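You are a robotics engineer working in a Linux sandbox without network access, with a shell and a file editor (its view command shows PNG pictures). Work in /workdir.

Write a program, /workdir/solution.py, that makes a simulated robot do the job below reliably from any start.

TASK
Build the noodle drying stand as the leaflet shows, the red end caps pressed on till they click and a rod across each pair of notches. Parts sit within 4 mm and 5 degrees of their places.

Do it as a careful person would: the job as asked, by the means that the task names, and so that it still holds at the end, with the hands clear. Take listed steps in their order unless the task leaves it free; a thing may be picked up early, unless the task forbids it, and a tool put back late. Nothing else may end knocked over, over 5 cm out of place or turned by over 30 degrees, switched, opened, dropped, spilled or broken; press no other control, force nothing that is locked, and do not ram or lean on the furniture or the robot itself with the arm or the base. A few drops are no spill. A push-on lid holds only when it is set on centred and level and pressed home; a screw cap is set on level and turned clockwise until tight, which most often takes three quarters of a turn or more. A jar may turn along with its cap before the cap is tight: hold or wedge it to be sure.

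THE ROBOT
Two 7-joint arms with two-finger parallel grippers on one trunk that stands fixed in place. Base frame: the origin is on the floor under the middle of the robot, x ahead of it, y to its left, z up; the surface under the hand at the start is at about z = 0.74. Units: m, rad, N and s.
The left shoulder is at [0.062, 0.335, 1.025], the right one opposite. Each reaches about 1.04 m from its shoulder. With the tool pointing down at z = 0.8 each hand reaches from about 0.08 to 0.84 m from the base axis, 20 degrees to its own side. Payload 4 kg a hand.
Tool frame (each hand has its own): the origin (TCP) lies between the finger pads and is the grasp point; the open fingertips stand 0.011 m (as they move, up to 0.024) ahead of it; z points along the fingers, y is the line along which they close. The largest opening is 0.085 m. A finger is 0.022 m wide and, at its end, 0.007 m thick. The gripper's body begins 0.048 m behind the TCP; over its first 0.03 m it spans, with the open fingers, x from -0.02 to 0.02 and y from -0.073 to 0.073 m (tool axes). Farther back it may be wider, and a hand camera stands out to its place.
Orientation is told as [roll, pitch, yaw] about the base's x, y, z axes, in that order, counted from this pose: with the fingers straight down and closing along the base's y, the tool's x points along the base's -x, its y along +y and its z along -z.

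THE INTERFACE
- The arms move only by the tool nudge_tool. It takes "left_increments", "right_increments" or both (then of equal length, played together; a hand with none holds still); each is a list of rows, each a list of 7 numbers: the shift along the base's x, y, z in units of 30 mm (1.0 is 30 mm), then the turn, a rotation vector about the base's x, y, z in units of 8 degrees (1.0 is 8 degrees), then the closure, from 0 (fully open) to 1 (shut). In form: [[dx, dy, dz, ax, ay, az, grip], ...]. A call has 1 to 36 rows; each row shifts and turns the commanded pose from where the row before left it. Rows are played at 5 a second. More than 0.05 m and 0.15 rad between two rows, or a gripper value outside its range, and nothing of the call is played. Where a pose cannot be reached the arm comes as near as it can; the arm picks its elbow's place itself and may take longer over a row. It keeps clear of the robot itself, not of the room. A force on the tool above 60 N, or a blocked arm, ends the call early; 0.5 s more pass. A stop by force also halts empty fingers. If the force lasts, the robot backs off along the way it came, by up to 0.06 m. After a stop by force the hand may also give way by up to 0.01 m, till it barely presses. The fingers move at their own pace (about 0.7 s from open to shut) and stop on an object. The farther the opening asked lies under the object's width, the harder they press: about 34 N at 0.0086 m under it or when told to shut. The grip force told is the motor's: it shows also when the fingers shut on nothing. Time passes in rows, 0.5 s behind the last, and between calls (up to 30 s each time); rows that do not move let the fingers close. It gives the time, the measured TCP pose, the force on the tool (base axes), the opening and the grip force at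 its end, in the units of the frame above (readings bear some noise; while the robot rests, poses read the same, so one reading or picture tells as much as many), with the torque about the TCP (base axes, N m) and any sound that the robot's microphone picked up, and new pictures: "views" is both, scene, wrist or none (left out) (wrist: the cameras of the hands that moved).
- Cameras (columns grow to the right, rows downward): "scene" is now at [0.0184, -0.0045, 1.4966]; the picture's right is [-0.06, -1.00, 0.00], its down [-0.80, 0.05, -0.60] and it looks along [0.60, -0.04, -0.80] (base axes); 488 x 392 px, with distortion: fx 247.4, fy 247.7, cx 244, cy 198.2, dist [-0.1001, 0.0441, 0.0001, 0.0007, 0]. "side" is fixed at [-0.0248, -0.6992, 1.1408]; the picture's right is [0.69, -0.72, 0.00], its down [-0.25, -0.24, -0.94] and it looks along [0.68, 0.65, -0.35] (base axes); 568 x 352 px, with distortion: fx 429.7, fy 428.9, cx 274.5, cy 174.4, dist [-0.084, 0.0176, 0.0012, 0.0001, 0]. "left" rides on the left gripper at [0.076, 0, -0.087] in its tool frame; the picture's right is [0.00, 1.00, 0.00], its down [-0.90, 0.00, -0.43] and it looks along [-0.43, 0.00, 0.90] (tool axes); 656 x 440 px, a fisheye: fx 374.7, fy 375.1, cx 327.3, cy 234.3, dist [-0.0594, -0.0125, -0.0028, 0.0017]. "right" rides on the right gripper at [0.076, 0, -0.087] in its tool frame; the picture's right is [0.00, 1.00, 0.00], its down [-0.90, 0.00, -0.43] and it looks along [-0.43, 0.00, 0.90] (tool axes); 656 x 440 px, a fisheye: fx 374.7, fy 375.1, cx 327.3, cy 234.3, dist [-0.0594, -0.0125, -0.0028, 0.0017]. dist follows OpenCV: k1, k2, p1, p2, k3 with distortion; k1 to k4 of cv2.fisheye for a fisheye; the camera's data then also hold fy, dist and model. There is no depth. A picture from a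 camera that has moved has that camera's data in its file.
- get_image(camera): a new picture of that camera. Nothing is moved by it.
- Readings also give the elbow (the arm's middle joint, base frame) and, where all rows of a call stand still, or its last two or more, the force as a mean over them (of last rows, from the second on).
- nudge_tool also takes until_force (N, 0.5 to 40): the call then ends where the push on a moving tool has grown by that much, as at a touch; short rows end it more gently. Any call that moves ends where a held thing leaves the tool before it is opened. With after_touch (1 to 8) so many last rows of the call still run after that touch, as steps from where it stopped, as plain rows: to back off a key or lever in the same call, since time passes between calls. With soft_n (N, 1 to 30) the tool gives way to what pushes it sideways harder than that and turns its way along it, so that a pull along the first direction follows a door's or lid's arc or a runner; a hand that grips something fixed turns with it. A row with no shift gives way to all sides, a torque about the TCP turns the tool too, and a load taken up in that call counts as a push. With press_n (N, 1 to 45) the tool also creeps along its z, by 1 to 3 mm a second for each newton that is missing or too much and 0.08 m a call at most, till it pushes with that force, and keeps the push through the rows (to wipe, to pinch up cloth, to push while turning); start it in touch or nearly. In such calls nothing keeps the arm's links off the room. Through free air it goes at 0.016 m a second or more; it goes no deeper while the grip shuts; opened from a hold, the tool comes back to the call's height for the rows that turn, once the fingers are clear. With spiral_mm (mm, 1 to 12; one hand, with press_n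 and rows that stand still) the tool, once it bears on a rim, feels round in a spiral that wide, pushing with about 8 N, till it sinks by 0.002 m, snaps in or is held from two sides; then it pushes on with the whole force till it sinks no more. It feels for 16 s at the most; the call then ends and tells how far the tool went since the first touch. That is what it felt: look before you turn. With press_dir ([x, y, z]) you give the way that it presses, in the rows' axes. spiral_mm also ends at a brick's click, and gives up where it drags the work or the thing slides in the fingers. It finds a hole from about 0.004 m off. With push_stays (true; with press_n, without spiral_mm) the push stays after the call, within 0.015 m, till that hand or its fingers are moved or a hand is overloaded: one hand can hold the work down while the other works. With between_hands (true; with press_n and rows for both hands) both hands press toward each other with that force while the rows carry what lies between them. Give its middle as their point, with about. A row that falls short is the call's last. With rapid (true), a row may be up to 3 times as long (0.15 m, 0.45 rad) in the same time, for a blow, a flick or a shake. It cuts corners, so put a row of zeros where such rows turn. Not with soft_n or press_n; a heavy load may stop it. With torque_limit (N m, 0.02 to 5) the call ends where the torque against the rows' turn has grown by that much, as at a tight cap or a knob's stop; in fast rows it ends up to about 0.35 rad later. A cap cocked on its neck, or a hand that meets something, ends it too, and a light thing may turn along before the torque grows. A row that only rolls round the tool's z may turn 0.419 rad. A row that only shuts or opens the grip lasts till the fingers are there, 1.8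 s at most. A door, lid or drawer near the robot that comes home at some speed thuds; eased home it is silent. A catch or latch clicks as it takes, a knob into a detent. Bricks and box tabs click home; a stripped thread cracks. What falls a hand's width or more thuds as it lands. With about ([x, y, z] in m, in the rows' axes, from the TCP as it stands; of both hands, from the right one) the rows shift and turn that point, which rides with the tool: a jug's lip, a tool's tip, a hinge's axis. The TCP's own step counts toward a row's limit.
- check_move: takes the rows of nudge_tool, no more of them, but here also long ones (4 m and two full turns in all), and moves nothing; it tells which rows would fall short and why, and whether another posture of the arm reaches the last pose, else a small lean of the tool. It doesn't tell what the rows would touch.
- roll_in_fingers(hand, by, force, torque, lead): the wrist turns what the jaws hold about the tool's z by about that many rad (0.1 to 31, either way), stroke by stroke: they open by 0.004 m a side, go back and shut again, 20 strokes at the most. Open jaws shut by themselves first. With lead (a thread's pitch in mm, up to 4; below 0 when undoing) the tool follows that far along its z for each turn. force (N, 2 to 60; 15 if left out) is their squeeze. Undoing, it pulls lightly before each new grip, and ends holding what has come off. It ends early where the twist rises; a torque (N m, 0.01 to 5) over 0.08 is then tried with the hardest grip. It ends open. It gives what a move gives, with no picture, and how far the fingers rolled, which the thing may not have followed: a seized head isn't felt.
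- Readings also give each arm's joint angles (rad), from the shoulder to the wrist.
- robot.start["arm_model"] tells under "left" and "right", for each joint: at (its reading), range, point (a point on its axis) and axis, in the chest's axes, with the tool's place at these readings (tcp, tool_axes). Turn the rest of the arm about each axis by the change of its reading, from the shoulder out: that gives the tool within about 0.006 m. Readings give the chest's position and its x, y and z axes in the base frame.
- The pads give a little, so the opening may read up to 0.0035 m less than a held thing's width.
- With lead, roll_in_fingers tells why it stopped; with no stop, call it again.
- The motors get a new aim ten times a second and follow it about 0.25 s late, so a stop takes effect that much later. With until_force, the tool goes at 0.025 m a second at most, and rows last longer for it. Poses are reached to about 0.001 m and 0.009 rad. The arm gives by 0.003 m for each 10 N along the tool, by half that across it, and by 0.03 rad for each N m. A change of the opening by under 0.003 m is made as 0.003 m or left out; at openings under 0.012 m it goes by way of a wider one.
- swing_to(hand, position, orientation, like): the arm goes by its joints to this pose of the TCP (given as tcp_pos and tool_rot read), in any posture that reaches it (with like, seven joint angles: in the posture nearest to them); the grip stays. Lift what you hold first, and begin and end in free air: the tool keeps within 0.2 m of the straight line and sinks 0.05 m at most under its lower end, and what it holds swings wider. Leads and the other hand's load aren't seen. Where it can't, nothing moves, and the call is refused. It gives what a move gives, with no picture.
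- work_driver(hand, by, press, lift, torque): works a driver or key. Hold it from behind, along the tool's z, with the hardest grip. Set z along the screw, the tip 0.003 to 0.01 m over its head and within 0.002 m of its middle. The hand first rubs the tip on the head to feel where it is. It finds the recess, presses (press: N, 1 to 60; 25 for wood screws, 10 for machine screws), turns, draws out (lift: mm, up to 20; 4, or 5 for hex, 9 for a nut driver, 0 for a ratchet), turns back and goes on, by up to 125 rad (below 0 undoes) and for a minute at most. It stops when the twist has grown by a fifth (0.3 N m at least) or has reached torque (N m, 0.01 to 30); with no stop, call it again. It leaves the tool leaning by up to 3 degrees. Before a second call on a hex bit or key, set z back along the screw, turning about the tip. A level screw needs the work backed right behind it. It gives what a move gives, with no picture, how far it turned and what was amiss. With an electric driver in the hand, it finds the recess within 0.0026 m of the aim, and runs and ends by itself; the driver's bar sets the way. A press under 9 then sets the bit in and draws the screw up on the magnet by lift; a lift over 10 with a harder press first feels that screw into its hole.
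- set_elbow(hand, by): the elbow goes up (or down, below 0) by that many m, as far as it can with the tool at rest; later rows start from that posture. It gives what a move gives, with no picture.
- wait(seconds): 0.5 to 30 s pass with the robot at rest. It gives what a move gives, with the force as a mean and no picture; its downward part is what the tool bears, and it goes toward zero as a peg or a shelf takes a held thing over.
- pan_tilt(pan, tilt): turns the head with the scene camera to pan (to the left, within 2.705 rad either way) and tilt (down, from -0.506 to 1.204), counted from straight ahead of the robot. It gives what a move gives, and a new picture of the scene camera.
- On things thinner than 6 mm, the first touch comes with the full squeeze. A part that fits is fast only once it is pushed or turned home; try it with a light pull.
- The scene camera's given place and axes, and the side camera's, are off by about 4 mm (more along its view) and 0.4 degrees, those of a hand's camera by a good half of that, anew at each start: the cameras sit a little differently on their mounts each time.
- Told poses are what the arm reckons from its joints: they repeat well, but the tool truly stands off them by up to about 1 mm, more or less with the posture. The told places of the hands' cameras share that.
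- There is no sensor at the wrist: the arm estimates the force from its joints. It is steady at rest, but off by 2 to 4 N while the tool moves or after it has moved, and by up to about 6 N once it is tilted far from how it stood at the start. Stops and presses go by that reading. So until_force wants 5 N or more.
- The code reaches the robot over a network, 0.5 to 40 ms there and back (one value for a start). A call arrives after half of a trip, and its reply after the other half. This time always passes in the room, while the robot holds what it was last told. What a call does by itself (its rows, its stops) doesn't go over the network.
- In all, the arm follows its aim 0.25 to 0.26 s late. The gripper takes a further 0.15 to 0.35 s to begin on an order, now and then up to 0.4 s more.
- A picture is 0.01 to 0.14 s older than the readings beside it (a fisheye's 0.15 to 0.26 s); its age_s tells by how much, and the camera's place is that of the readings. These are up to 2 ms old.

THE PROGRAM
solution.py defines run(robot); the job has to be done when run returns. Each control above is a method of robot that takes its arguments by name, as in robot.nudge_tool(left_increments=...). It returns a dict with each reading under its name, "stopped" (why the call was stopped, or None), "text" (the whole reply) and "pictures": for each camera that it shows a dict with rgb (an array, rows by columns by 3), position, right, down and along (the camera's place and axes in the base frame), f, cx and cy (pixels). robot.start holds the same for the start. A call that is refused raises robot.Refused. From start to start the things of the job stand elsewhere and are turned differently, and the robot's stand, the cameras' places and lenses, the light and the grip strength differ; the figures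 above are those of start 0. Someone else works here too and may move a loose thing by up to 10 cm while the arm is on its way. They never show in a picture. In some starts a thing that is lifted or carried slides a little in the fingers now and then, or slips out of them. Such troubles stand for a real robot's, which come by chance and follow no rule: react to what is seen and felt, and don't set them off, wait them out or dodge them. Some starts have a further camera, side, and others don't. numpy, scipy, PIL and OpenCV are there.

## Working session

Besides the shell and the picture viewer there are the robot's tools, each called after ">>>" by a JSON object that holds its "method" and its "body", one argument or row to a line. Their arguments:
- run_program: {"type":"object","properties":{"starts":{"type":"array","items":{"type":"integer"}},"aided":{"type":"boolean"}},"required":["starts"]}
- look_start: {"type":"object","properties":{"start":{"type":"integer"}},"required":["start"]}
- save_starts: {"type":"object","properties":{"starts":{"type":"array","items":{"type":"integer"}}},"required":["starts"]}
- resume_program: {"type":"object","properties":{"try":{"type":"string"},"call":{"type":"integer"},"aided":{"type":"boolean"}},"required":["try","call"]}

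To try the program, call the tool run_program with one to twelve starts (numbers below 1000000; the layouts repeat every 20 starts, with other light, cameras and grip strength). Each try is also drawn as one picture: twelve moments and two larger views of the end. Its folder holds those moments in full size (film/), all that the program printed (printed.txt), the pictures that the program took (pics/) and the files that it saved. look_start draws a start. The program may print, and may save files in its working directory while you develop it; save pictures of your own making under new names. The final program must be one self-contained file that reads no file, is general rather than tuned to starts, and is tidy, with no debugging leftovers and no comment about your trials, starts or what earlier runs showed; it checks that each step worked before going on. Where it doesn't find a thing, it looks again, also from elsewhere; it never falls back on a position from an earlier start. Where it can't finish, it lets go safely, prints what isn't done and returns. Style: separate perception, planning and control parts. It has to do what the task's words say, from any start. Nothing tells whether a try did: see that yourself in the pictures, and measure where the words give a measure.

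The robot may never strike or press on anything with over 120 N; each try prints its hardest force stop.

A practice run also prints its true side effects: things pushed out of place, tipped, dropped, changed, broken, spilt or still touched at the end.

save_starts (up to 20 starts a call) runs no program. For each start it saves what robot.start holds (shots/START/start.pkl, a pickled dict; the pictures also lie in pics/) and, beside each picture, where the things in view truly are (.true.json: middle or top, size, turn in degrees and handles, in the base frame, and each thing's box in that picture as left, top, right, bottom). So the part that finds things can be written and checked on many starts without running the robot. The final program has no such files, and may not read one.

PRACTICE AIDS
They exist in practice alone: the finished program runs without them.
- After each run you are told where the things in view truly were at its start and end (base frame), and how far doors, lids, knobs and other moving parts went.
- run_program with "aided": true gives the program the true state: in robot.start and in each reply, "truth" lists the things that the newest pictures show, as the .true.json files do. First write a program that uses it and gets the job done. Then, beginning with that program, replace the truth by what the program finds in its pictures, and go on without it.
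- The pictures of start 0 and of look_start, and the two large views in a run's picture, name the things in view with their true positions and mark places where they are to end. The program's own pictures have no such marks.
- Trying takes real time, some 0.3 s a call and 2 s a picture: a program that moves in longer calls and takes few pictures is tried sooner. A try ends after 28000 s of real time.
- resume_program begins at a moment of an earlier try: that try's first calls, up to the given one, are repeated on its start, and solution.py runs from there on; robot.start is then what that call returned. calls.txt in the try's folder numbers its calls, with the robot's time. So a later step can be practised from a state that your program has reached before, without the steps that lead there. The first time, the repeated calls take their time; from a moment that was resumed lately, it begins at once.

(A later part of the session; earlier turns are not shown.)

```bash
cd /workdir && cat src/5_job.py
```

```text
# =============================================================================
# The job: fill the seats in the leaflet's order, and look anew after any mishap
# =============================================================================

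MOST_MISHAPS, MOST_TRIES = 24, 8        # in all, and over one seat
MOST_LOWERINGS = 4
PRESSES, DRAG_FORCE = (15, 28, 45), 7
COST_STEPS = (1.5, 4, 8, 14, 30)       # easy ways are sought first
PASSING, DETOUR = 1.5, 3                # the costs of handing a part over, and of laying it anew
POST_ASIDE = 0.03
MOST_SLIDE = (0.02, 0.3)                # a rail or rod that has shifted or turned by more is laid down
APPROACH = ((STANDOFF, 0.008), (0.03, 0.004))       # looks before a grasp: how far off, and the shift they put up with

# Views for the left hand, mirrored for the right: (target from the base's middle, lean, yaw, distance).
BASE_VIEWS = [
    ((0, 0), (0, 0), 1.6, 0.40), ((0, 0), (0, -0.5), 1.6, 0.34), ((0, 0), (-0.5, -0.1), 2.4, 0.32),
    ((0, 0), (0, -0.1), 3.1, 0.30), ((0, 0), (0.3, -0.2), 3.6, 0.34),
]
SURVEY_VIEWS = [
    ((0, 0.04), (0, -0.2), 4.7, 0.37), ((0, 0.26), (0, -0.2), 4.7, 0.37), ((-0.15, 0), (0, 0), 3.1, 0.37),
    ((-0.08, 0.27), (0, 0), 3.1, 0.37), ((0.05, 0.28), (-0.2, -0.1), 1.6, 0.37),
]
SEARCH_VIEWS = [
    ((0, 0), (0, -0.7), 3.1, 0.35), ((0, 0.05), (-0.5, 0), 4.7, 0.33), ((-0.15, 0.2), (0, 0), 1.6, 0.35),
    ((0.2, 0.3), (0, -0.3), 1.6, 0.38), ((0.2, 0.3), (0, -0.3), 0.5, 0.38), ((0, 0.45), (0, 0), 1.6, 0.38),
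    ((-0.1, 0.45), (0, 0), 3.1, 0.38),
]


class Impasse(Exception):
    """The job cannot be taken any further."""


class Job:
    def __init__(self, robot):
        self.robot = robot
        self.arms = [Arm(robot, hand) for hand in ("left", "right")]
        self.bench = None
        self.origin = None          # the held part as it lay
        self.detours = 0            # how often parts have been laid anew since a seat was last filled
        self.keep_high = True       # while it is not known what stands where
        self.clicked = set()
        self.shunned = []           # grasps that were tried and came to nothing
        self.bumps = []             # where the fingertips met something unseen

    # ---- getting about ----

    def other(self, arm):
        return self.arms[arm is self.arms[0]]

    def space(self, but=None, more=()):
        if self.keep_high:
            return Space([*(self.bench.bodies() if self.bench else ()), *more], NOMINAL_TABLE + POST_LENGTH)
        return Space([*self.bench.bodies(but), *more], self.bench.table, np.vstack([self.bench.clutter, *self.bumps]))

    def travel(self, arm, goal, alone=True):
        """Take a hand to the goal; if it is to be alone there, the other hand goes home first."""
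        other = self.other(arm)
        if alone and other.away:
            self.park(other)
        way = route(arm.posture, goal, self.space(more=other.bodies()), arm.opening, arm.load)
        if way is None:
            raise Mishap("no free way was found")
        arm.away = True
        arm.move(way)

    def park(self, arm):
        self.travel(arm, arm.home, alone=False)
        if arm.twisted and not arm.load:
            arm.unwind()
        arm.away = False

    # ---- looking ----

    def take_views(self, arm, stations):
        views, base = [], self.bench.stand.pose
        for (x, y), (roll, pitch), yaw, distance in stations:
            stops = viewpoints(base.p + (x, arm.side * y, 0), (arm.side * roll, pitch), arm.side * yaw, distance)
            _, stop = easiest(arm.posture, stops, self.space(), FULL_OPENING, 8)
            if stop:
                self.travel(arm, stop.tool)
                arm.grip(FULL_OPENING)
                views.append(arm.look())
        return views

    def find_bench(self):
        """Find the base roughly, and the leaflet, with the head's camera."""
        for arm in self.arms:
            self.park(arm)
        for pan, tilt in ((0, 0.95), (0.4, 0.95), (-0.4, 0.95), (0, 0.65)):
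            view = View(self.robot.pan_tilt(pan=pan, tilt=tilt)["pictures"]["scene"])
            fit = fit_body(Body("base", find_base(view)), [view], (), LYING_FLAT + [0, 0, 0.01, 0, 0, 0])
            if fit.sides > 0.6:
                self.bench = Bench(Pose([*fit.pose.p[:2], NOMINAL_TABLE + BASE_SIZE[2] / 2], fit.pose.R))
                view.materials = materials(view.rgb, table_colour([view], fit.pose))
                self.bench.leaflet = find_leaflet([view], fit.pose)
                return
        raise Impasse("the base was not found")

    def learn_camera(self, arm):
        """Find how the hand's camera sits and sees colours, from views of the base. Gives the survey's views."""
        close = self.take_views(arm, BASE_VIEWS)
        wide = self.take_views(arm, SURVEY_VIEWS)
        for view in close:
            result = calibrate(close + wide, find_base(view))
            if result:
                arm.mount, base = result
                arm.table_colour = table_colour(close + wide, base)
                self.bench.stand, self.bench.table = Body("base", base), base.p[2] - BASE_SIZE[2] / 2
                return [arm.develop(view) for view in wide]
        raise Mishap(f"the {arm.hand} hand's camera did not make out the base")

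    def take_stock(self, thorough=False):
        """Look over the whole bench, and from more places if asked to or if a part is not to be seen."""
        self.keep_high = True
        if self.bench is None:
            self.find_bench()
        views = []
        arms = sorted(self.arms, key=lambda arm: not arm.away)
        for arm in arms:
            views += self.learn_camera(arm) if arm.table_colour is None else self.take_views(arm, SURVEY_VIEWS)
        for arm in reversed(arms):
            if not thorough and self.bench.survey(views):
                break
            views += self.take_views(arm, SEARCH_VIEWS)
        else:
            self.bench.survey(views)
        if self.bench.area is None:
            self.bench.note_layout()
        self.clicked &= set(self.bench.stand.filled)
        self.keep_high = False

    def look_again_for_stand(self, arm):
        """The stand is not where it was: find it from higher up."""
        arm.shift(0.1 * UP)
        views = [arm.look()]
        for idle in self.arms if not self.bench.refit_stand(views, search=True) else ():
            if idle is not arm:
                if not self.bench.refit_stand(self.take_views(idle, SURVEY_VIEWS), search=True):
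                    raise Mishap("the stand was lost from sight")

    # ---- fetching ----

    def choose(self, parts, carry, bound):
        """The easiest arm, part and grasp. carry(arm, part, posture, load, bound) tells the cost of what follows."""
        pairs = list(itertools.product(self.arms, parts if bound > 0 else ()))
        pairs.sort(key=lambda pair: np.linalg.norm(pair[1].pose.p - pair[0].home.p))
        choice = None
        for arm, part in pairs:
            change = 0.7 * (not arm.away) + 6 * max(-arm.side * part.pose.p[1] - 0.05, 0)
            cost, stop = plan_fetch(arm.posture, part, self.space(part), self.bench.floor_under(part),
                                    self.shunned, bound - change, functools.partial(carry, arm, part))
            if stop:
                bound, choice = cost + change - 0.3, (arm, part, stop)
        return choice

    def carry_to(self, goals_for):
        """The costing, for choose, of carrying a part to one of its goals."""
        goals_for, space = functools.lru_cache(None)(goals_for), functools.lru_cache(None)(self.space)
        return lambda _, part, posture, load, bound: plan_release(posture, load, goals_for(part), space(part), bound)[0]

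    def grasp(self, arm, part, stop, holder=None):
        """Close in on the part by sight and shut the fingers on it. Gives the part as it was seen."""
        kind, others = part.kind, self.bench.bodies(part) + (holder.bodies()[:1] if holder else [])
        arm.grip(OPENING[kind])
        self.travel(arm, stop.entry, alone=not holder)
        seen, grasp = part, stop.tool
        for distance, tolerance in APPROACH:
            near = distance * unit(stop.way_out)
            arm.way_back = [stop.way_out - near]
            if np.linalg.norm(arm.way_back[0]) > 0.001:
                arm.go(grasp.shifted(near))
            fit = fit_body(seen, [arm.look()], solids_of(others), *(HELD_OUT, stop.tool.R) if holder else ())
            if not fit.good or misfit(fit.body, seen)[0] > tolerance:
                self.bench.phantoms.append(part)
                raise Mishap(f"a {kind} is not where it was")
            seen, grasp = fit.body, fit.pose @ part.pose.inverse() @ stop.tool
        self.shunned.append(stop.tool)
        arm.way_back = [stop.way_out]
        if arm.feel(grasp) > 0.003:
            self.bumps.append(arm.tool.map(fingertips(arm.opening, fingertip(arm.opening) + 0.003)))
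            raise Mishap(f"the fingers met something on their way to a {kind}")
        arm.grip(0.0)
        if not -0.0045 < arm.width - THICKNESS[kind] < 0.003:
            arm.grip(OPENING[kind])
            raise Mishap(f"the fingers did not close on a {kind}")
        arm.load, arm.sure_of_load = in_hand(seen, arm.tool), True
        return seen

    def pick(self, arm, part, stop):
        """Grasp a part and lift it free."""
        self.origin = self.grasp(arm, part, stop)
        self.bench.loose.remove(part)
        width = arm.width
        if arm.feel(arm.tool.shifted(first_lift(part)), LIFT_FORCE) > 0.006 or arm.width < width - 0.003:
            arm.let_go(stop.way_out)
            raise Mishap(f"a {part.kind} does not come up with the hand")
        arm.way_back = [stop.way_out * (0.3 if stop.way_out[2] > 0.99 * STANDOFF and is_upright(part) else 1)]
        arm.back_out()
        self.shunned.pop()

    def hand_over(self, giver, handover):
        """Pass the held part to the other hand, which takes it as it has to sit. Gives that hand's arm."""
        taker = self.other(giver)
        offer, take = handover.plan(giver.posture, giver.side, giver.load)
        if offer is None:
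            raise Mishap(f"a {giver.load.kind} cannot be passed on as it is held")
        self.travel(giver, offer.tool)
        self.grasp(taker, giver.load.at(offer.tool @ giver.load.pose), take, giver)
        taker.way_back = []
        giver.let_go(offer.way_out)
        return taker

    def set_down(self, arm, goals, height=FIRST_HOVER):
        """Lay the held part down at one of the goals, feeling the way from a height over it."""
        _, stop = plan_release(arm.posture, arm.load, goals, self.space())
        if stop is None:
            raise Mishap(f"no place was found to lay a {arm.load.kind} down")
        self.travel(arm, stop.tool.shifted(height * UP))
        arm.way_back = [height * UP]
        if arm.feel(stop.tool.shifted(-0.001 * UP)) > HOVER and arm.load.kind == "post":
            arm.seek_hole()
        arm.let_go(stop.way_out)

    def ease_down(self, arm, goals):
        """Lay down a part that may hang askew: lower it till it touches, and swing it level about that end."""
        height = LENGTH[arm.load.kind] + HOVER
        arc = [] if is_upright(self.origin) else plan_easing(arm.posture, arm.load, goals, self.space())
        if not arc:
            return self.set_down(arm, goals, height)
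        spot = Pose((*arc[0].p[:2], arc[-1].p[2]), arc[0].R)
        self.travel(arm, spot.shifted(height * UP))
        arm.way_back = [height * UP]
        left = arm.feel(spot)
        if left > HOVER:
            scale = left / (arc[0].p[2] - spot.p[2])
            way = [arm.tool.shifted((pose.p - arc[0].p) * np.minimum(scale, (1, 1, scale))) for pose in arc]
            arm.play(way, until_force=LIFT_FORCE)
        arm.let_go(STANDOFF * UP)

    def resting_places(self, part):
        return resting_places(part, self.space(part), self.bench.area)

    def lay_anew(self, parts, bound):
        """Lay one of the parts down where it can be grasped better. Tells whether that was tried."""
        choice = self.choose(parts, self.carry_to(self.resting_places), bound)
        if choice:
            goals = self.resting_places(choice[1])
            self.pick(*choice)
            self.set_down(choice[0], goals)
        return bool(choice)

    def plan_touch(self, stops, space, opening):
        """The arm and the stop with which one of the stops is reached most easily."""
        plans = [(*easiest(arm.posture, stops, space, opening), arm) for arm in self.arms]
        _, stop, arm = min(plans, key=lambda plan: plan[0] + 2 * (not plan[2].away))
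        return arm, stop

    def drag(self, part):
        """Slide a part under the fingertips to where there is room to grasp it. Tells whether that was tried."""
        space, opening = self.space(part), STRADDLE[part.kind]
        holds = [stop for stop in straddles(part) if space.crowding(stop.tool, stop.shifts(), opening) < np.inf]
        for shift in ways_to_room(part, space, self.bench.floor_under(part), self.bench.area)[:8] if holds else ():
            stops = [stop for stop in holds
                     if space.crowding(stop.tool, [shift / 2, shift, *shift + stop.shifts()], opening) < np.inf]
            arm, stop = self.plan_touch(stops, space, opening)
            if stop:
                arm.grip(opening)
                self.travel(arm, stop.entry)
                arm.way_back = [0.008 * UP, stop.way_out]
                arm.go(stop.tool.shifted(0.008 * UP))
                arm.feel(stop.tool.shifted(-0.004 * UP))
                arm.press(DRAG_FORCE, shift)
                arm.back_out()
                return True
        return False

    # ---- placing ----

    def goals(self, seats, present=None):
        """(cost, pose) of the ways to fill one of the seats; any but the first costs a little."""
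        return [(float(seat != seats[0]), pose)
                for seat in seats for pose in alike(self.bench.stand.seated(seat), present)]

    def plan_seating(self, arm, seats, staying=False):
        """The seat and the stop for the held part; if it is staying, the hand should not turn without need."""
        goals = self.goals(seats, arm.tool @ arm.load.pose if staying else None)
        _, stop = plan_release(arm.posture, arm.load, goals, self.space(), staying=staying)
        if stop is None:
            raise Mishap(f"the {arm.load.kind} cannot be brought to its seat as it is held")
        place = (stop.tool @ arm.load.pose).p
        return min(seats, key=lambda seat: np.linalg.norm(self.bench.stand.seated(seat).pose.p - place)), stop

    def look_at_load(self, arm):
        """Note how the load sits in the fingers and where the stand is. Tells whether the stand was seen there."""
        view = arm.look()
        held = fit_load(arm.load, view)
        load, clear = held.body.at(view.tool.inverse() @ held.pose), held.sides > 0.45 and held.ends > 0.3
        askew = load.kind in ("rail", "rod") and (misfit(load, arm.load) > MOST_SLIDE).any()
        if clear and held.sides > 0.6:
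            arm.load = load
        if askew or not clear:
            arm.sure_of_load = False
            self.bench.refit_stand([view], search=True)
            raise Mishap(f"a {load.kind} has shifted in the fingers")
        return self.bench.refit_stand([view], held.body.solids())

    def line_up(self, arm, seat, stop):
        """Bring the part down to just over its seat, as both are seen. Gives the stop for seating it.

        A post is held a little aside, so that its foot and its hole are seen apart.
        """
        mouth = SINKING[seat[0]] * UP
        aside = POST_ASIDE * unit(self.bench.stand.pose.p - self.bench.stand.seated(seat).pose.p) * (1, 1, 0)
        if seat[0] == "post" and self.space().crowding(stop.tool.shifted(mouth + aside + HOVER * UP), [], arm.width) < 1:
            mouth = mouth + aside
        for gap in [FIRST_HOVER] + 5 * [HOVER]:
            hover = stop.tool.shifted(mouth + gap * UP)
            if np.linalg.norm((hover.p - arm.tool.p) * (1, 1, 0.5)) < 0.04 and pose_gaps(arm.tool, hover)[1] < 0.2:
                arm.go(hover)
            else:
                self.travel(arm, hover)
            seen = self.look_at_load(arm)
            if not seen:
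                self.look_again_for_stand(arm)
            _, stop = self.plan_seating(arm, [seat], seen)
            if seen and (pose_gaps(hover, stop.tool.shifted(mouth + HOVER * UP)) < (0.005, 0.04)).all():
                return stop
        raise Mishap(f"the {seat[0]} could not be lined up with its seat")

    def lower(self, arm, stop):
        """Lower the part till it touches, and tell whether it has sunk into its seat."""
        kind = arm.load.kind
        has_foot = kind in ("post", "cap")
        foot = arm.load.pose.map(-LENGTH[kind] / 2 * UP * has_foot)

        def to_go():
            return stop.tool.map(foot) - arm.tool.map(foot)

        def has_sunk():
            return -to_go()[2] < np.clip(0.4 * SINKING[kind], 0.004, 0.01)

        arm.go(stop.tool.shifted((SINKING[kind] + 0.006) * UP))
        arm.way_back = [(SINKING[kind] + HOVER) * UP]
        start, end = arm.tool.shifted(to_go() * (1, 1, 0)), arm.tool.shifted(to_go() - 0.002 * UP)
        arm.play([start] + sweep(start, end, stride=FEELING_STRIDE), until_force=TOUCH_FORCE)
        if has_foot and not has_sunk():
            arm.seek_hole()
        return has_sunk()

    def place(self, arm, seats):
        """Put the held part into one of the seats."""
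        kind = arm.load.kind
        seat, stop = self.plan_seating(arm, seats)
        arm.clicked = False
        for _ in range(MOST_LOWERINGS):
            stop = self.line_up(arm, seat, stop)
            if self.lower(arm, stop):
                break
            arm.way_back = []
            arm.go(stop.tool.shifted((SINKING[kind] + HOVER) * UP))
        else:
            raise Mishap(f"a {kind} does not go into its seat")
        self.bench.stand, self.detours, self.bumps = self.bench.stand.including(seat), 0, []
        arm.let_go(stop.way_out)
        if arm.clicked and kind == "cap":
            self.clicked.add(seat)
        view = arm.look()
        self.bench.refit_stand([view])
        if not self.bench.check_seat(seat, [view]):
            raise Mishap(f"a {kind} is not seen to sit right")

    def press_home(self, seat):
        """Press a cap with the shut fingertips till it clicks."""
        top = self.bench.stand.seated(seat).pose.p + (CAP_LENGTH / 2 + 0.006) * UP
        leans = [np.zeros(3)] + [0.25 * heading(spin) for spin in SPINS[::3]]
        axes = [tool_axes(lean, spin) for lean in leans for spin in SPINS[::2]]
        stops = [Stop(Pose(top - fingertip(0) * R[:, 2], R), way_out=0.015 * UP) for R in axes]
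        arm, stop = self.plan_touch(stops, self.space(), 0.0)
        if stop is None:
            raise Impasse("a cap cannot be reached for pressing")
        arm.grip(0.0)
        self.travel(arm, stop.entry)
        arm.go(stop.tool)
        arm.clicked, arm.way_back = False, [0.03 * UP]
        arm.feel(stop.tool.shifted(-0.008 * UP))
        for force in PRESSES:
            if not arm.clicked:
                arm.press(force)
        arm.back_out()
        if not arm.clicked:
            raise Mishap("a cap did not click")
        self.clicked.add(seat)

    # ---- the whole ----

    def open_seats(self):
        filled = self.bench.stand.filled if self.bench else ()
        return [seat for seat in ORDER if seat not in filled or seat[0] == "cap" and seat not in self.clicked]

    def fill(self, seat):
        """Take the next step for this seat or a like one, by the easiest way that the parts allow."""
        if seat in self.bench.stand.filled:
            return self.press_home(seat)
        for arm in self.arms:
            if arm.away and arm.twisted:
                self.park(arm)
        kind = seat[0]
        seats = [seat for seat in ORDER if seat[0] == kind and seat not in self.bench.stand.filled]
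        parts = [part for part in self.bench.loose if part.kind == kind]
        goals = self.goals(seats)

        @functools.lru_cache(None)
        def handover(giver):
            return Handover(kind, self.other(giver).posture, goals, self.space())

        def pass_on(giver, _part, _posture, load, _bound):
            return np.inf if kind == "cap" else handover(giver).cost(load)

        for group, bound in itertools.product((list(filter(self.bench.is_in_the_way, parts)), parts), COST_STEPS):
            choice = self.choose(group, self.carry_to(lambda part: goals), bound)
            if choice:
                self.pick(*choice)
                return self.place(choice[0], seats)
            choice = self.choose(group, pass_on, bound - PASSING)
            if choice:
                self.pick(*choice)
                return self.place(self.hand_over(choice[0], handover(choice[0])), seats)
            spare = bound - DETOUR * (1 + self.detours)
            if (self.lay_anew(group, spare - 2 * DETOUR * (kind != "cap"))
                    or spare > DETOUR and any(map(self.drag, group))):
                self.detours += 1
                return self.take_stock()
        raise Mishap(f"no {kind} was found that can be grasped")

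    def free_hands(self):
        """Back the hands out, and have them lay down what they hold."""
        for arm in sorted(self.arms, key=lambda arm: bool(arm.load)):
            if arm.opening == 0 and not arm.load:
                arm.rest(1.5)
            arm.back_out()
            if arm.load:
                lay_down = self.set_down if arm.sure_of_load else self.ease_down
                arm.sure_of_load = self.keep_high = False
                lay_down(arm, [(-1, self.origin.pose)] + self.resting_places(self.origin))

    def build(self):
        """Work till a look over the whole stand shows every seat filled."""
        setbacks = []
        for _ in range(MOST_MISHAPS):
            try:
                self.free_hands()
                self.take_stock(thorough=setbacks.count(self.open_seats()) % 3 == 2)
                if not self.open_seats():
                    return
                while self.open_seats():
                    self.fill(self.open_seats()[0])
            except Mishap as mishap:
                print(f"Looking again: {mishap}.")
                setbacks.append(self.open_seats())
                if setbacks.count(setbacks[-1]) > MOST_TRIES:
                    break
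        raise Impasse("too many things went wrong")

    def withdraw(self):
        """Leave with empty hands, well clear of the stand."""
        for attempt in range(5):
            try:
                for arm in self.arms:
                    if arm.load and attempt > 1:
                        arm.feel(arm.tool.shifted(-0.3 * UP))
                        arm.let_go(STANDOFF * UP)
                self.free_hands()
                self.keep_high = True
                for arm in self.arms:
                    self.park(arm)
                return
            except Mishap as mishap:
                print(f"On withdrawing: {mishap}.")


def run(robot):
    job = Job(robot)
    try:
        job.build()
    except Impasse as impasse:
        print(f"Giving up: {impasse}.")
    job.withdraw()
    undone = ", ".join(f"{kind} {number + 1}" for kind, number in job.open_seats())
    print(f"Not done: {undone}." if undone else "The stand is built.")
```

```bash
cd /workdir && cat src/3_planning.py
```

```text
# =============================================================================
# Planning: reach, clearance, grasps, releases, routes and viewpoints
# =============================================================================
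# Options are weighed by a cost without unit: 1 is a slight drawback, 5 a last resort.

OPENING = {kind: width + 0.013 for kind, width in THICKNESS.items()}       # of the fingers around a part
FLOOR_GAP = 0.0017          # between a fingertip and what the part lies on
LEAST_GAP, EASY_GAP, TRAVEL_GAP = 0.001, 0.012, 0.018
HOVER, FIRST_HOVER = 0.012, 0.06        # between a held part and its seat's mouth, for the last and the first look
STANDOFF = 0.05             # between the open hand and its grasp, for the last look
ROW_STRIDE = (0.045, 0.13)
JOINT_COMFORT = np.array([0.4, 0.3, 0.4, 0.5, 0.4, 0.25, 0.4])      # wanted distance from a joint's limit
MEETING_PLACE = np.array([0.46, 0, 1.08])       # where one hand passes a part to the other
LOWEST_VIEW, OVER_THE_STAND, HIGHEST_ROUTE = 0.975, 1.01, 1.35
DROOP = {"post": 0.0, "rail": 0.04, "cap": 0.0, "rod": 0.045}      # room left under a load, should it tip in the fingers

# How far a part sinks from its first touch to its seat.
SINKING = {"post": HOLE_DEPTH, "rail": PIN_LENGTH, "cap": PIN_LENGTH - RAIL_HEIGHT, "rod": NOTCH_DEPTH}

# Grasps: places along the part (a rod's towards the camera), and how far the fingertips reach past them.
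GRASP_PLACES = {
    "post": (0.043, 0.015, -0.015, -0.045, -0.078),
    "rail": (0.0, 0.036, -0.036, 0.072, -0.072, 0.108, -0.108),
    "cap": (0.0,),
    "rod": (0.012, 0.022, 0.032, -0.025, 0.088, -0.088, 0.06, -0.06),
}
GRASP_DEPTHS = {"post": (0.0135, 0.005), "rail": (0.006,), "cap": (0.007, 0.003), "rod": (0.014, 0.008, 0.005)}
GRASP_TILTS = (0.0, 0.25, -0.25, 0.5, -0.5, 0.8, -0.8, 1.1, -1.1)
GRASP_ROLLS = (0.0, 0.25, -0.25, 0.5, -0.5)
STRADDLE = {"post": 0.008, "rail": 0.0, "cap": 0.011, "rod": 0.006}      # openings for dragging a part
SPINS = np.arange(24) * np.pi / 12


def sweep(start, goal, laps=0, stride=ROW_STRIDE):
    """The poses on the straight way to the goal, turning about the vertical by so many more laps."""
    (lean, yaw), (goal_lean, goal_yaw) = lean_and_yaw(start.R), lean_and_yaw(goal.R)
    shift, leaning, swing = goal.p - start.p, goal_lean - lean, wrap(goal_yaw - yaw) + 2 * np.pi * laps
    count = int(max(np.linalg.norm(shift) / stride[0], (np.linalg.norm(leaning) + abs(swing)) / stride[1])) + 1
    return [Pose(start.p + t * shift, tool_axes(lean + t * leaning, yaw + t * swing))
            for t in np.arange(1, count + 1) / count]


def pose_error(pose, goal):
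    return np.r_[goal.p - pose.p, turn_vector(goal.R @ pose.R.T)]


def pose_gaps(pose, goal):
    """The distance and the angle between two poses."""
    return np.linalg.norm(pose_error(pose, goal).reshape(2, 3), axis=1)


class Chain:
    """An arm's joints, to foresee how it will follow a way."""

    def __init__(self, start, hand):
        model = start["arm_model"][hand]
        chest = Pose(start["chest position"], Rotation.from_matrix(np.transpose(start["chest axes"])).as_matrix())
        self.rest, self.limits = np.array(model["at"]), np.array(model["range"])
        self.points, self.axes = chest.map(model["point"]), unit(np.array(model["axis"])) @ chest.R.T
        self.tool = chest @ Pose(model["tcp"], Rotation.from_matrix(np.transpose(model["tool_axes"])).as_matrix())

    def forward(self, joints):
        """The tool's pose and its Jacobian."""
        place, axes, points, hinges = np.zeros(3), np.eye(3), [], []
        for point, hinge, R in zip(self.points, self.axes, turn(self.axes * (joints - self.rest)[:, None])):
            points.append(place + axes @ point)
            hinges.append(axes @ hinge)
            axes = axes @ R
            place = points[-1] - axes @ point
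        tool = Pose(place, axes) @ self.tool
        return tool, np.hstack([np.cross(hinges, tool.p - points), hinges]).T

    def follow(self, joints, poses):
        """The strain of following the poses with the least motion of the joints, and the joints at the end."""
        worst = 0.0
        for pose in poses + 3 * poses[-1:]:
            tool, jacobian = self.forward(joints)
            error = pose_error(tool, pose)
            joints = joints + jacobian.T @ np.linalg.solve(jacobian @ jacobian.T + 2e-4 * np.eye(6), error)
            spare = np.minimum(joints - self.limits[:, 0], self.limits[:, 1] - joints)
            if spare[[3, 5, 6]].min() < -0.1:
                return np.inf, joints
            worst = max(worst, 3 * (np.maximum(1 - spare / JOINT_COMFORT, 0) ** 2).sum())
        return (worst if np.abs(error).max() < 0.002 and spare[[3, 5, 6]].min() > 0.03 else np.inf), joints


class Posture:
    """An arm with its tool's pose and its joint angles, as it is or as it will be."""

    def __init__(self, chain, tool, joints):
        self.chain, self.tool, self.joints = chain, tool, np.array(joints)

    def reach(self, goal):
        """The strain of going to the goal the better way round, the laps for that, and the posture there."""
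        swing = wrap(lean_and_yaw(goal.R)[1] - lean_and_yaw(self.tool.R)[1])
        best = np.inf, 0, self
        for laps in (0, -1 if swing > 0 else 1):
            detour = 0.06 * abs(swing + 2 * np.pi * laps)
            if detour < best[0]:
                strain, joints = self.chain.follow(self.joints, sweep(self.tool, goal, laps, (0.08, 0.3)))
                if strain + detour < best[0]:
                    best = strain + detour, laps, Posture(self.chain, goal, joints)
        return best


class Space:
    """What a hand and its load have to keep clear of: the table, known bodies and clutter.

    The hand may come as close to the base's top as to the table.
    """

    def __init__(self, bodies, table=-np.inf, clutter=np.zeros((0, 3))):
        self.table, self.clutter = table, cKDTree(clutter)
        self.pieces, self.bounds = [], []
        for piece in (piece for body in bodies for piece in body.pieces()):
            self.pieces.append(piece.solids())
            corners = [s.pose.p + sign * np.abs(s.pose.R) @ s.half for s in piece.solids() for sign in (1, -1)]
            low, high = np.min(corners, axis=0) - 0.03, np.max(corners, axis=0) + 0.03
            if piece.kind == "base":
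                high[2] = piece.pose.p[2] + BASE_SIZE[2] / 2 + LEAST_GAP
            self.bounds.append((low, high))

    def gaps(self, points, margins=0.0):
        """The points' least distance from each body that is near them."""
        margins = np.broadcast_to(margins, len(points))
        lowest, highest = points.min(0), points.max(0)
        gaps = [np.inf]
        for solids, (low, high) in zip(self.pieces, self.bounds):
            if (low < highest).all() and (high > lowest).all():
                near = ((points > low) & (points < high)).all(1)
                if near.any():
                    gaps.append(min((solid.distance(points[near]) - margins[near]).min() for solid in solids))
        return np.array(gaps)

    def clutter_gap(self, points):
        low = points[points[:, 2] < self.table + CLUTTER_HEIGHT + 0.03]
        return self.clutter.query(low, distance_upper_bound=0.03)[0].min(initial=np.inf)

    def crowding(self, tool, shifts, opening):
        """The cost of having the hand at this pose and at these shifts from it."""
        points, margins = hand_points(millimetres(opening))
        points = tool.map(points)
        if points[:, 2].min() < self.table + LEAST_GAP or self.gaps(points, margins).min() < LEAST_GAP:
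            return np.inf
        points = np.vstack([points] + [points + shift for shift in shifts])
        gaps = self.gaps(points, np.tile(margins, len(shifts) + 1))
        if gaps.min() < LEAST_GAP:
            return np.inf
        tightness = np.maximum(1 - np.r_[gaps, self.clutter_gap(points)] / EASY_GAP, 0)
        return (3 * tightness ** 2 + 6 * tightness ** 8).sum()

    def lets_pass(self, tool, opening, load):
        """Whether the hand and its load (a body in the tool's frame, or None) can travel through this pose."""
        points, margins = hand_points(millimetres(opening))
        points = tool.map(points)
        for droop in np.linspace(0, DROOP[load.kind], 3) if load else ():
            carried = (tool @ load.pose).map(part_points(load.kind)) - droop * UP
            points, margins = np.vstack([points, carried]), np.r_[margins, np.zeros(len(carried))]
        height = points[:, 2].min() - max(self.table, NOMINAL_TABLE + BASE_SIZE[2])
        return min(height, self.clutter_gap(points), self.gaps(points, margins).min()) > TRAVEL_GAP


def route(posture, goal, space, opening, load):
    """The way to the goal: up to the lowest height at which it is free, across, and down."""
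    start, laps = posture.tool, posture.reach(goal)[1]
    for rise in np.arange(0, HIGHEST_ROUTE - min(start.p[2], goal.p[2]), 0.015):
        height = min(start.p[2], goal.p[2]) + rise
        first, last = (pose.shifted(max(height - pose.p[2], 0) * UP) for pose in (start, goal))
        across = sweep(first, last, laps)
        if all(space.lets_pass(pose, opening, load) for pose in [last, first] + across[:-1]):
            break
    else:
        return None
    pause = [first] if height > start.p[2] else []
    return sweep(start, first) + pause + across + (sweep(last, last) + sweep(last, goal)) * int(height > goal.p[2])


class Stop:
    """A pose for the tool, the shift by which it backs out of there, and what choosing it costs."""

    def __init__(self, tool, cost=0.0, way_out=None):
        self.tool = tool
        self.way_out = STANDOFF * along_pads(tool.R[:, 1]) if way_out is None else way_out
        self.cost = cost + 2 * np.arccos(np.clip(-tool.axis[2], -1, 1)) ** 2

    @property
    def entry(self):
        return self.tool.shifted(self.way_out)

    @property
    def overhead(self):
        """The entry, raised to where a load passes over the stand."""
        return self.entry.shifted(max(OVER_THE_STAND - self.entry.p[2], 0) * UP)

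    def shifts(self):
        """Shifts from the stop along the way out, and on upward."""
        count = int(np.ceil(np.linalg.norm(self.way_out) / 0.026))
        out = np.outer(np.arange(1, count + 1) / count, self.way_out)
        return np.vstack([out, self.way_out + np.outer((0.04, 0.09, 0.15), UP)])


def along_pads(closing):
    """The steepest direction in the plane of the pads."""
    return unit(UP - closing * closing[2])


def easiest(posture, stops, space, opening, bound=np.inf, onward=None):
    """The cost of the stop that is cheapest with crowding and strain, and that stop (None: none under bound).

    onward(stop, posture there, bound) tells the cost of what has to follow.
    """
    best = None
    for stop in sorted(stops, key=lambda stop: stop.cost):
        cost = stop.cost
        if cost >= bound:
            break
        cost += space.crowding(stop.tool, stop.shifts(), opening)
        if cost >= bound:
            continue
        strain, _, there = posture.reach(stop.tool)
        cost += strain
        if cost < bound:
            cost += 0.5 * there.reach(stop.overhead)[0] + (onward(stop, there, bound - cost) if onward else 0)
        if cost < bound:
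            bound, best = cost, stop
    return (bound if best else np.inf), best


def round_closing_lines(part):
    axis = part.pose.axis
    if is_upright(part):
        return [unit(np.cross(axis, heading(spin))) for spin in SPINS[::2]]
    return [turn(roll * axis) @ unit(np.cross(axis, s * UP)) for s in (1, -1) for roll in GRASP_ROLLS]


def closing_lines(part):
    """The directions along which the fingers may close on a part."""
    if part.kind == "rail":
        return [s * line for line in part.pose.R.T[:2] if abs(line[2]) < 0.75 for s in (1, -1)]
    return round_closing_lines(part)


def grasp_axes(closing, tilt):
    """The tool's axes with the fingers as steep as they can be on that line, then tilted about it."""
    ahead = turn(tilt * closing) @ -along_pads(closing)
    return np.column_stack([np.cross(closing, ahead), closing, ahead])


def fingertips(opening, reach):
    """The corners of the fingertips in the tool's frame."""
    return np.array([(x, s * y, reach) for x in both(FINGER_WIDTH) for s in (1, -1)
                     for y in (opening / 2, opening / 2 + 0.007)])


def grasps(part, floor):
    """Every grasp of a part that keeps the fingertips over the floor and has enough of it between the pads."""
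    kind, axis = part.kind, part.pose.axis
    tip = fingertip(THICKNESS[kind])
    tips = fingertips(OPENING[kind], tip)
    for closing, tilt in itertools.product(closing_lines(part), GRASP_TILTS):
        axes, up = grasp_axes(closing, tilt), along_pads(closing)
        ahead = axes[:, 2]
        across = np.cross(closing, axis)
        across = across if across @ ahead > 0 else -across
        for (i, place), (j, depth) in itertools.product(enumerate(GRASP_PLACES[kind]), enumerate(GRASP_DEPTHS[kind])):
            point = part.pose.p + axis * (place * np.sign(axes[:, 0] @ axis) if kind == "rod" else place)
            tool = Pose(point - (tip - depth) * ahead, axes)
            tool = tool.shifted(up * max(floor + FLOOR_GAP - tool.map(tips)[:, 2].min(), 0) / up[2])
            bite = ((tool.map(tips) - point) @ across).max()
            if bite > 0.0035:
                cost = 0.4 * (i + j + (tilt != 0)) + max(1 - bite / 0.007, 0)
                yield Stop(tool, cost)
                if abs(tilt) > 0.4:
                    yield Stop(tool, cost + 1, -0.15 * ahead)


def in_hand(part, tool):
    """The part in the tool's frame, as the closing pads leave it: in the middle and square to them."""
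    pose = tool.inverse() @ part.pose
    axis = unit(pose.axis * (1, 0, 1))
    x = np.cross(Y, axis)
    if part.kind == "rail":
        x = max((x, -x, Y, -Y), key=lambda way: way @ pose.R[:, 0])
    return Body(part.kind, Pose(pose.p * (1, 0, 1), axes_along(axis, x)))


def alike(part, present=None):
    """The poses in which a part is as good as in its own; a round one's spins count from its present pose."""
    flips = (0, np.pi) if part.kind in ("rail", "rod") else (0,)
    if part.kind == "rail":
        return [part.pose.spun(flip * X) for flip in flips]
    x = (present or part.pose).R[:, 0]
    ways = [Pose(part.pose.p, axes_along(part.pose.spun(flip * X).axis, x)) for flip in flips]
    return [way.spun(spin * UP) for way in ways for spin in SPINS]


def releases(goals, load, tool=None):
    """The stops at which the load is at one of the (cost, pose) goals; turning from the tool's pose costs."""
    stops = []
    for cost, pose in goals:
        there = pose @ load.pose.inverse()
        if there.axis[2] < 0.1 and abs(there.R[2, 1]) < 0.9:
            stops.append(Stop(there, cost + (min(3 * pose_gaps(tool, there)[1], 1) if tool else 0)))
    return stops


def first_lift(part):
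    """How far a part has to rise to be free of a hole or a pin."""
    return (0.008 + SINKING[part.kind] * (part.kind == "post" and is_upright(part) or part.pose.p[2] > 0.87)) * UP


def plan_release(posture, load, goals, space, bound=np.inf, staying=False):
    """The cost and the stop of the easiest way to hold the load at one of the goals."""
    stops = releases(goals, load, posture.tool if staying else None)
    return easiest(posture, stops, space, OPENING[load.kind], bound)


def plan_fetch(posture, part, space, floor, shunned, bound, carry):
    """The cost and the stop of the best grasp of a part. carry(posture, load, bound) tells the cost of the rest."""
    opening, itself = OPENING[part.kind], Space([part])
    points = part.pose.map(part_points(part.kind)) + first_lift(part)

    def onward(stop, there, bound):
        hand, margins = hand_points(millimetres(opening))
        way = [*np.outer(np.linspace(0, 1, 8), stop.way_out), *stop.way_out + np.outer(np.arange(10), 0.018 * UP)]
        if (itself.gaps(stop.tool.map(hand), margins).min() < 0.002
                or space.gaps(np.vstack([points + shift for shift in way])).min() < -0.0025):
            return np.inf
        return carry(there, in_hand(part, stop.tool), bound)

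    stops = list(grasps(part, floor))
    for stop in stops:
        stop.cost += 2 * sum((pose_gaps(stop.tool, pose) < (0.02, 0.2)).all() for pose in shunned)
    return easiest(posture, stops, space, opening, bound, onward)


class Handover:
    """Ways to pass a part of a kind to a hand (taker: its posture) that is to bring it to one of the goals."""

    def __init__(self, kind, taker, goals, space):
        self.taker, self.space, self.opening = taker, space, OPENING[kind]
        self.grasps = []            # (cost, the taker's pose in the part's frame)
        part = Body(kind, SEATS[kind][0])
        for stop in grasps(part, -np.inf):
            if stop.cost < 1.5 and abs(stop.tool.R[:, 1] @ part.pose.R[:, 1]) > 0.999:
                cost = stop.cost + plan_release(taker, in_hand(part, stop.tool), goals, space, 4)[0]
                spins = () if cost == np.inf else (0,) if kind == "rail" else SPINS[::3]
                self.grasps += [(cost, part.pose.spun(spin * UP).inverse() @ stop.tool) for spin in spins]
        self.grasps.sort(key=lambda grasp: grasp[0])

    def options(self, load):
        """(cost, pose in the giver's frame) of the first few grasps that the giver's hold leaves room for."""
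        held = Space([Body("hand", Pose()), load])
        tools = ((cost, load.pose @ grasp) for cost, grasp in self.grasps)
        costed = ((cost + held.crowding(tool, np.outer((-0.03, -0.06), tool.axis), self.opening), tool)
                  for cost, tool in tools if tool.axis[2] < 0.6)
        return list(itertools.islice((option for option in costed if option[0] < np.inf), 12))

    def cost(self, load):
        return min((cost for cost, _ in self.options(load)), default=np.inf)

    def plan(self, giver, side, load):
        """The stop at which the giver, on that side, holds its load out, and the stop at which it is taken."""
        answers = {}
        for (cost, grasp), forward, dip, roll in itertools.product(
                self.options(load), (0, 0.4, 0.8), (0, 0.4, 0.8), SPINS[::2]):
            ahead = np.cos(dip) * heading(side * (forward - np.pi / 2)) - np.sin(dip) * UP
            axes = axes_along(ahead) @ turn(roll * UP)
            tool = Pose(MEETING_PLACE - axes @ load.pose.p, axes)
            take = tool @ grasp
            if (take.axis * (1, side, -1) > (-0.4, -0.1, -0.1)).all():
                answer = Stop(take, cost, -2 * STANDOFF * take.axis)
                answers[Stop(tool, answer.cost, -1.5 * STANDOFF * ahead)] = answer

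        def onward(offer, *_):
            answer, held = answers[offer], Space([Body("hand", offer.tool), load.at(offer.tool @ load.pose)])
            if not self.space.lets_pass(offer.tool, self.opening, load):
                return np.inf
            return (self.taker.reach(answer.tool)[0] + self.space.crowding(answer.tool, answer.shifts(), self.opening)
                    + held.crowding(answer.entry, np.outer((0.03, 0.07, 0.12), UP), self.opening))

        offer = easiest(giver, answers, self.space, self.opening, np.inf, onward)[1]
        return offer, answers.get(offer)


def resting_places(part, space, area):
    """(cost, pose) of free places in the area near a part, at which it can be laid down to be grasped anew.

    A cap had best stand. A lying cap or post is grasped best with its top towards the nearer arm.
    """
    def free(points, gap):
        inside = (area.find_simplex(points[:, :2]) >= 0).all()
        return inside and min(space.gaps(points).min(), space.clutter_gap(points)) > gap

    kind = part.kind
    grid = Plan(part.pose.p, 0.5, 0.025).points(space.table + THICKNESS[kind] / 2).reshape(-1, 3)
    spots = [spot for spot in grid[np.argsort(np.linalg.norm(grid - part.pose.p, axis=1))] if free(spot[None], 0.029)]
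    standing, lying = {"cap": (0, 5), "post": (6, 2)}.get(kind, (np.inf, 0))
    ways = [(standing, axes_along(UP, heading(spin))) for spin in SPINS[::3] if standing < np.inf]
    for spin, roll in itertools.product(SPINS[::3], (0,) if kind == "rail" else (0, np.pi)):
        facing = heading(spin) @ heading(np.sign(part.pose.p[1]) * 2.1)
        ways.append((lying - min(lying, 2) * facing, axes_along(heading(spin)) @ turn(roll * UP)))
    goals = []
    for cost, R in ways:
        poses = (Pose((*spot[:2], space.table - (part_points(kind) @ R[2]).min()), R) for spot in spots)
        roomy = (pose for pose in poses if free(pose.map(part_points(kind)), 0.018))
        goals += [(cost + 250 * drop, pose.shifted(drop * UP))
                  for pose in itertools.islice(roomy, 0, 13, 6) for drop in (0, 0.002, 0.004)]
    return goals


def plan_easing(posture, load, goals, space):
    """How to lay down a load that hangs askew, by swinging it about its lower end till it is level.

    Gives the tool's poses along that arc, or none if there is no room at any of the goals.
    """
    kind, pinch = load.kind, (fingertip(0) - 0.005) * UP
    x, _, z = max(load.pose.map(np.outer(both(LENGTH[kind]), UP)) - pinch, key=lambda end: end[2])
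    outward, radius = np.copysign(1, x) * X, np.hypot(x, z)
    level = Body(kind, Pose(pinch + (radius - LENGTH[kind] / 2) * outward, axes_along(X, -UP)))

    def arc(stop, count):
        dips = np.linspace(max(np.arctan2(z, abs(x)), 0.05), 0, count)[:, None]
        return radius * ((1 - np.cos(dips)) * (stop.tool.R @ outward) + np.sin(dips) * UP)

    def onward(stop, *_):
        shifts = [shift * (1, 1, 0) + rise * UP for shift in arc(stop, 8) for rise in (0, 0.06, 0.12)]
        return space.crowding(stop.tool, shifts, OPENING[kind])

    stops = [stop for stop in releases(goals, level) if stop.tool.axis[2] < -0.99]
    _, stop = easiest(posture, stops, space, OPENING[kind], np.inf, onward)
    return [stop.tool.shifted(shift) for shift in arc(stop, 30)] if stop else []


def straddles(part):
    """Stops at which the fingertips, nearly shut, bear on top of a part."""
    tips = fingertips(STRADDLE[part.kind], fingertip(0))
    lying = not is_upright(part)
    lines = [(0, line) for line in round_closing_lines(part)] + [(2, s * part.pose.axis) for s in (1, -1) if lying]
    stops = []
    for (cost, closing), tilt in itertools.product(lines, GRASP_TILTS):
        axes, up = grasp_axes(closing, tilt), along_pads(closing)
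        heights = tips @ axes.T @ up
        bearing = axes @ tips[heights < heights.min() + 0.002].mean(0)
        for place in (0, 0.2, -0.2, 0.35, -0.35) if lying else (0,):
            top = part.pose.map(place * LENGTH[part.kind] * UP) + 0.45 * THICKNESS[part.kind] * up
            for way_out in (0.04 * up, 0.01 * up - 0.15 * axes[:, 2])[:1 + (abs(tilt) > 0.4)]:
                stops.append(Stop(Pose(top - bearing, axes), cost + 5 * abs(place), way_out))
    return stops


def ways_to_room(part, space, floor, area):
    """The level shifts after which a part is clearly easier to grasp than it is, the best first."""
    points, opening = part.pose.map(part_points(part.kind)), OPENING[part.kind]
    stops = sorted(grasps(part, floor), key=lambda stop: stop.cost)

    def awkwardness(shift, bound):
        for stop in itertools.takewhile(lambda stop: stop.cost < bound, stops):
            bound = min(bound, stop.cost + space.crowding(stop.tool.shifted(shift), stop.shifts(), opening))
        return bound

    ways, bound = [], min(awkwardness(0 * UP, 8) - 1, 3)
    for spin, distance in itertools.product(SPINS, (0.03, 0.055, 0.08, 0.11)):
        shift = distance * heading(spin)
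        swept = np.vstack([points + t * shift for t in np.linspace(0.1, 1, 10)])
        if (space.gaps(swept).min() > -0.0015 and space.clutter_gap(swept) > 0.5 * min(space.clutter_gap(points), 0.008)
                and (area.find_simplex(points[:, :2] + shift[:2]) >= 0).mean() > 0.6):
            cost = awkwardness(shift, bound)
            if cost < bound:
                ways.append((cost + 10 * distance, shift))
    return [shift for _, shift in sorted(ways, key=lambda way: way[0])]


def viewpoints(target, lean, yaw, distance):
    """Stops from which the hand's camera sees the target, near to a wanted lean and yaw."""
    aim = CAMERA_PLACE + distance * CAMERA_AIM
    stops = []
    for dx, dy, swing in itertools.product(np.linspace(-0.6, 0.6, 9), np.linspace(-0.6, 0.6, 9), (0, 0.5, -0.5)):
        axes = tool_axes(np.array([lean[0] + dx, lean[1] + dy, 0]), yaw + swing)
        tool = Pose(target - axes @ aim, axes)
        stops.append(Stop(tool.shifted(tool.axis * max(LOWEST_VIEW - tool.p[2], 0) / tool.axis[2]), 0, 0.001 * UP))
        stops[-1].cost = 5 * (dx * dx + dy * dy) + abs(swing)
    return stops
```

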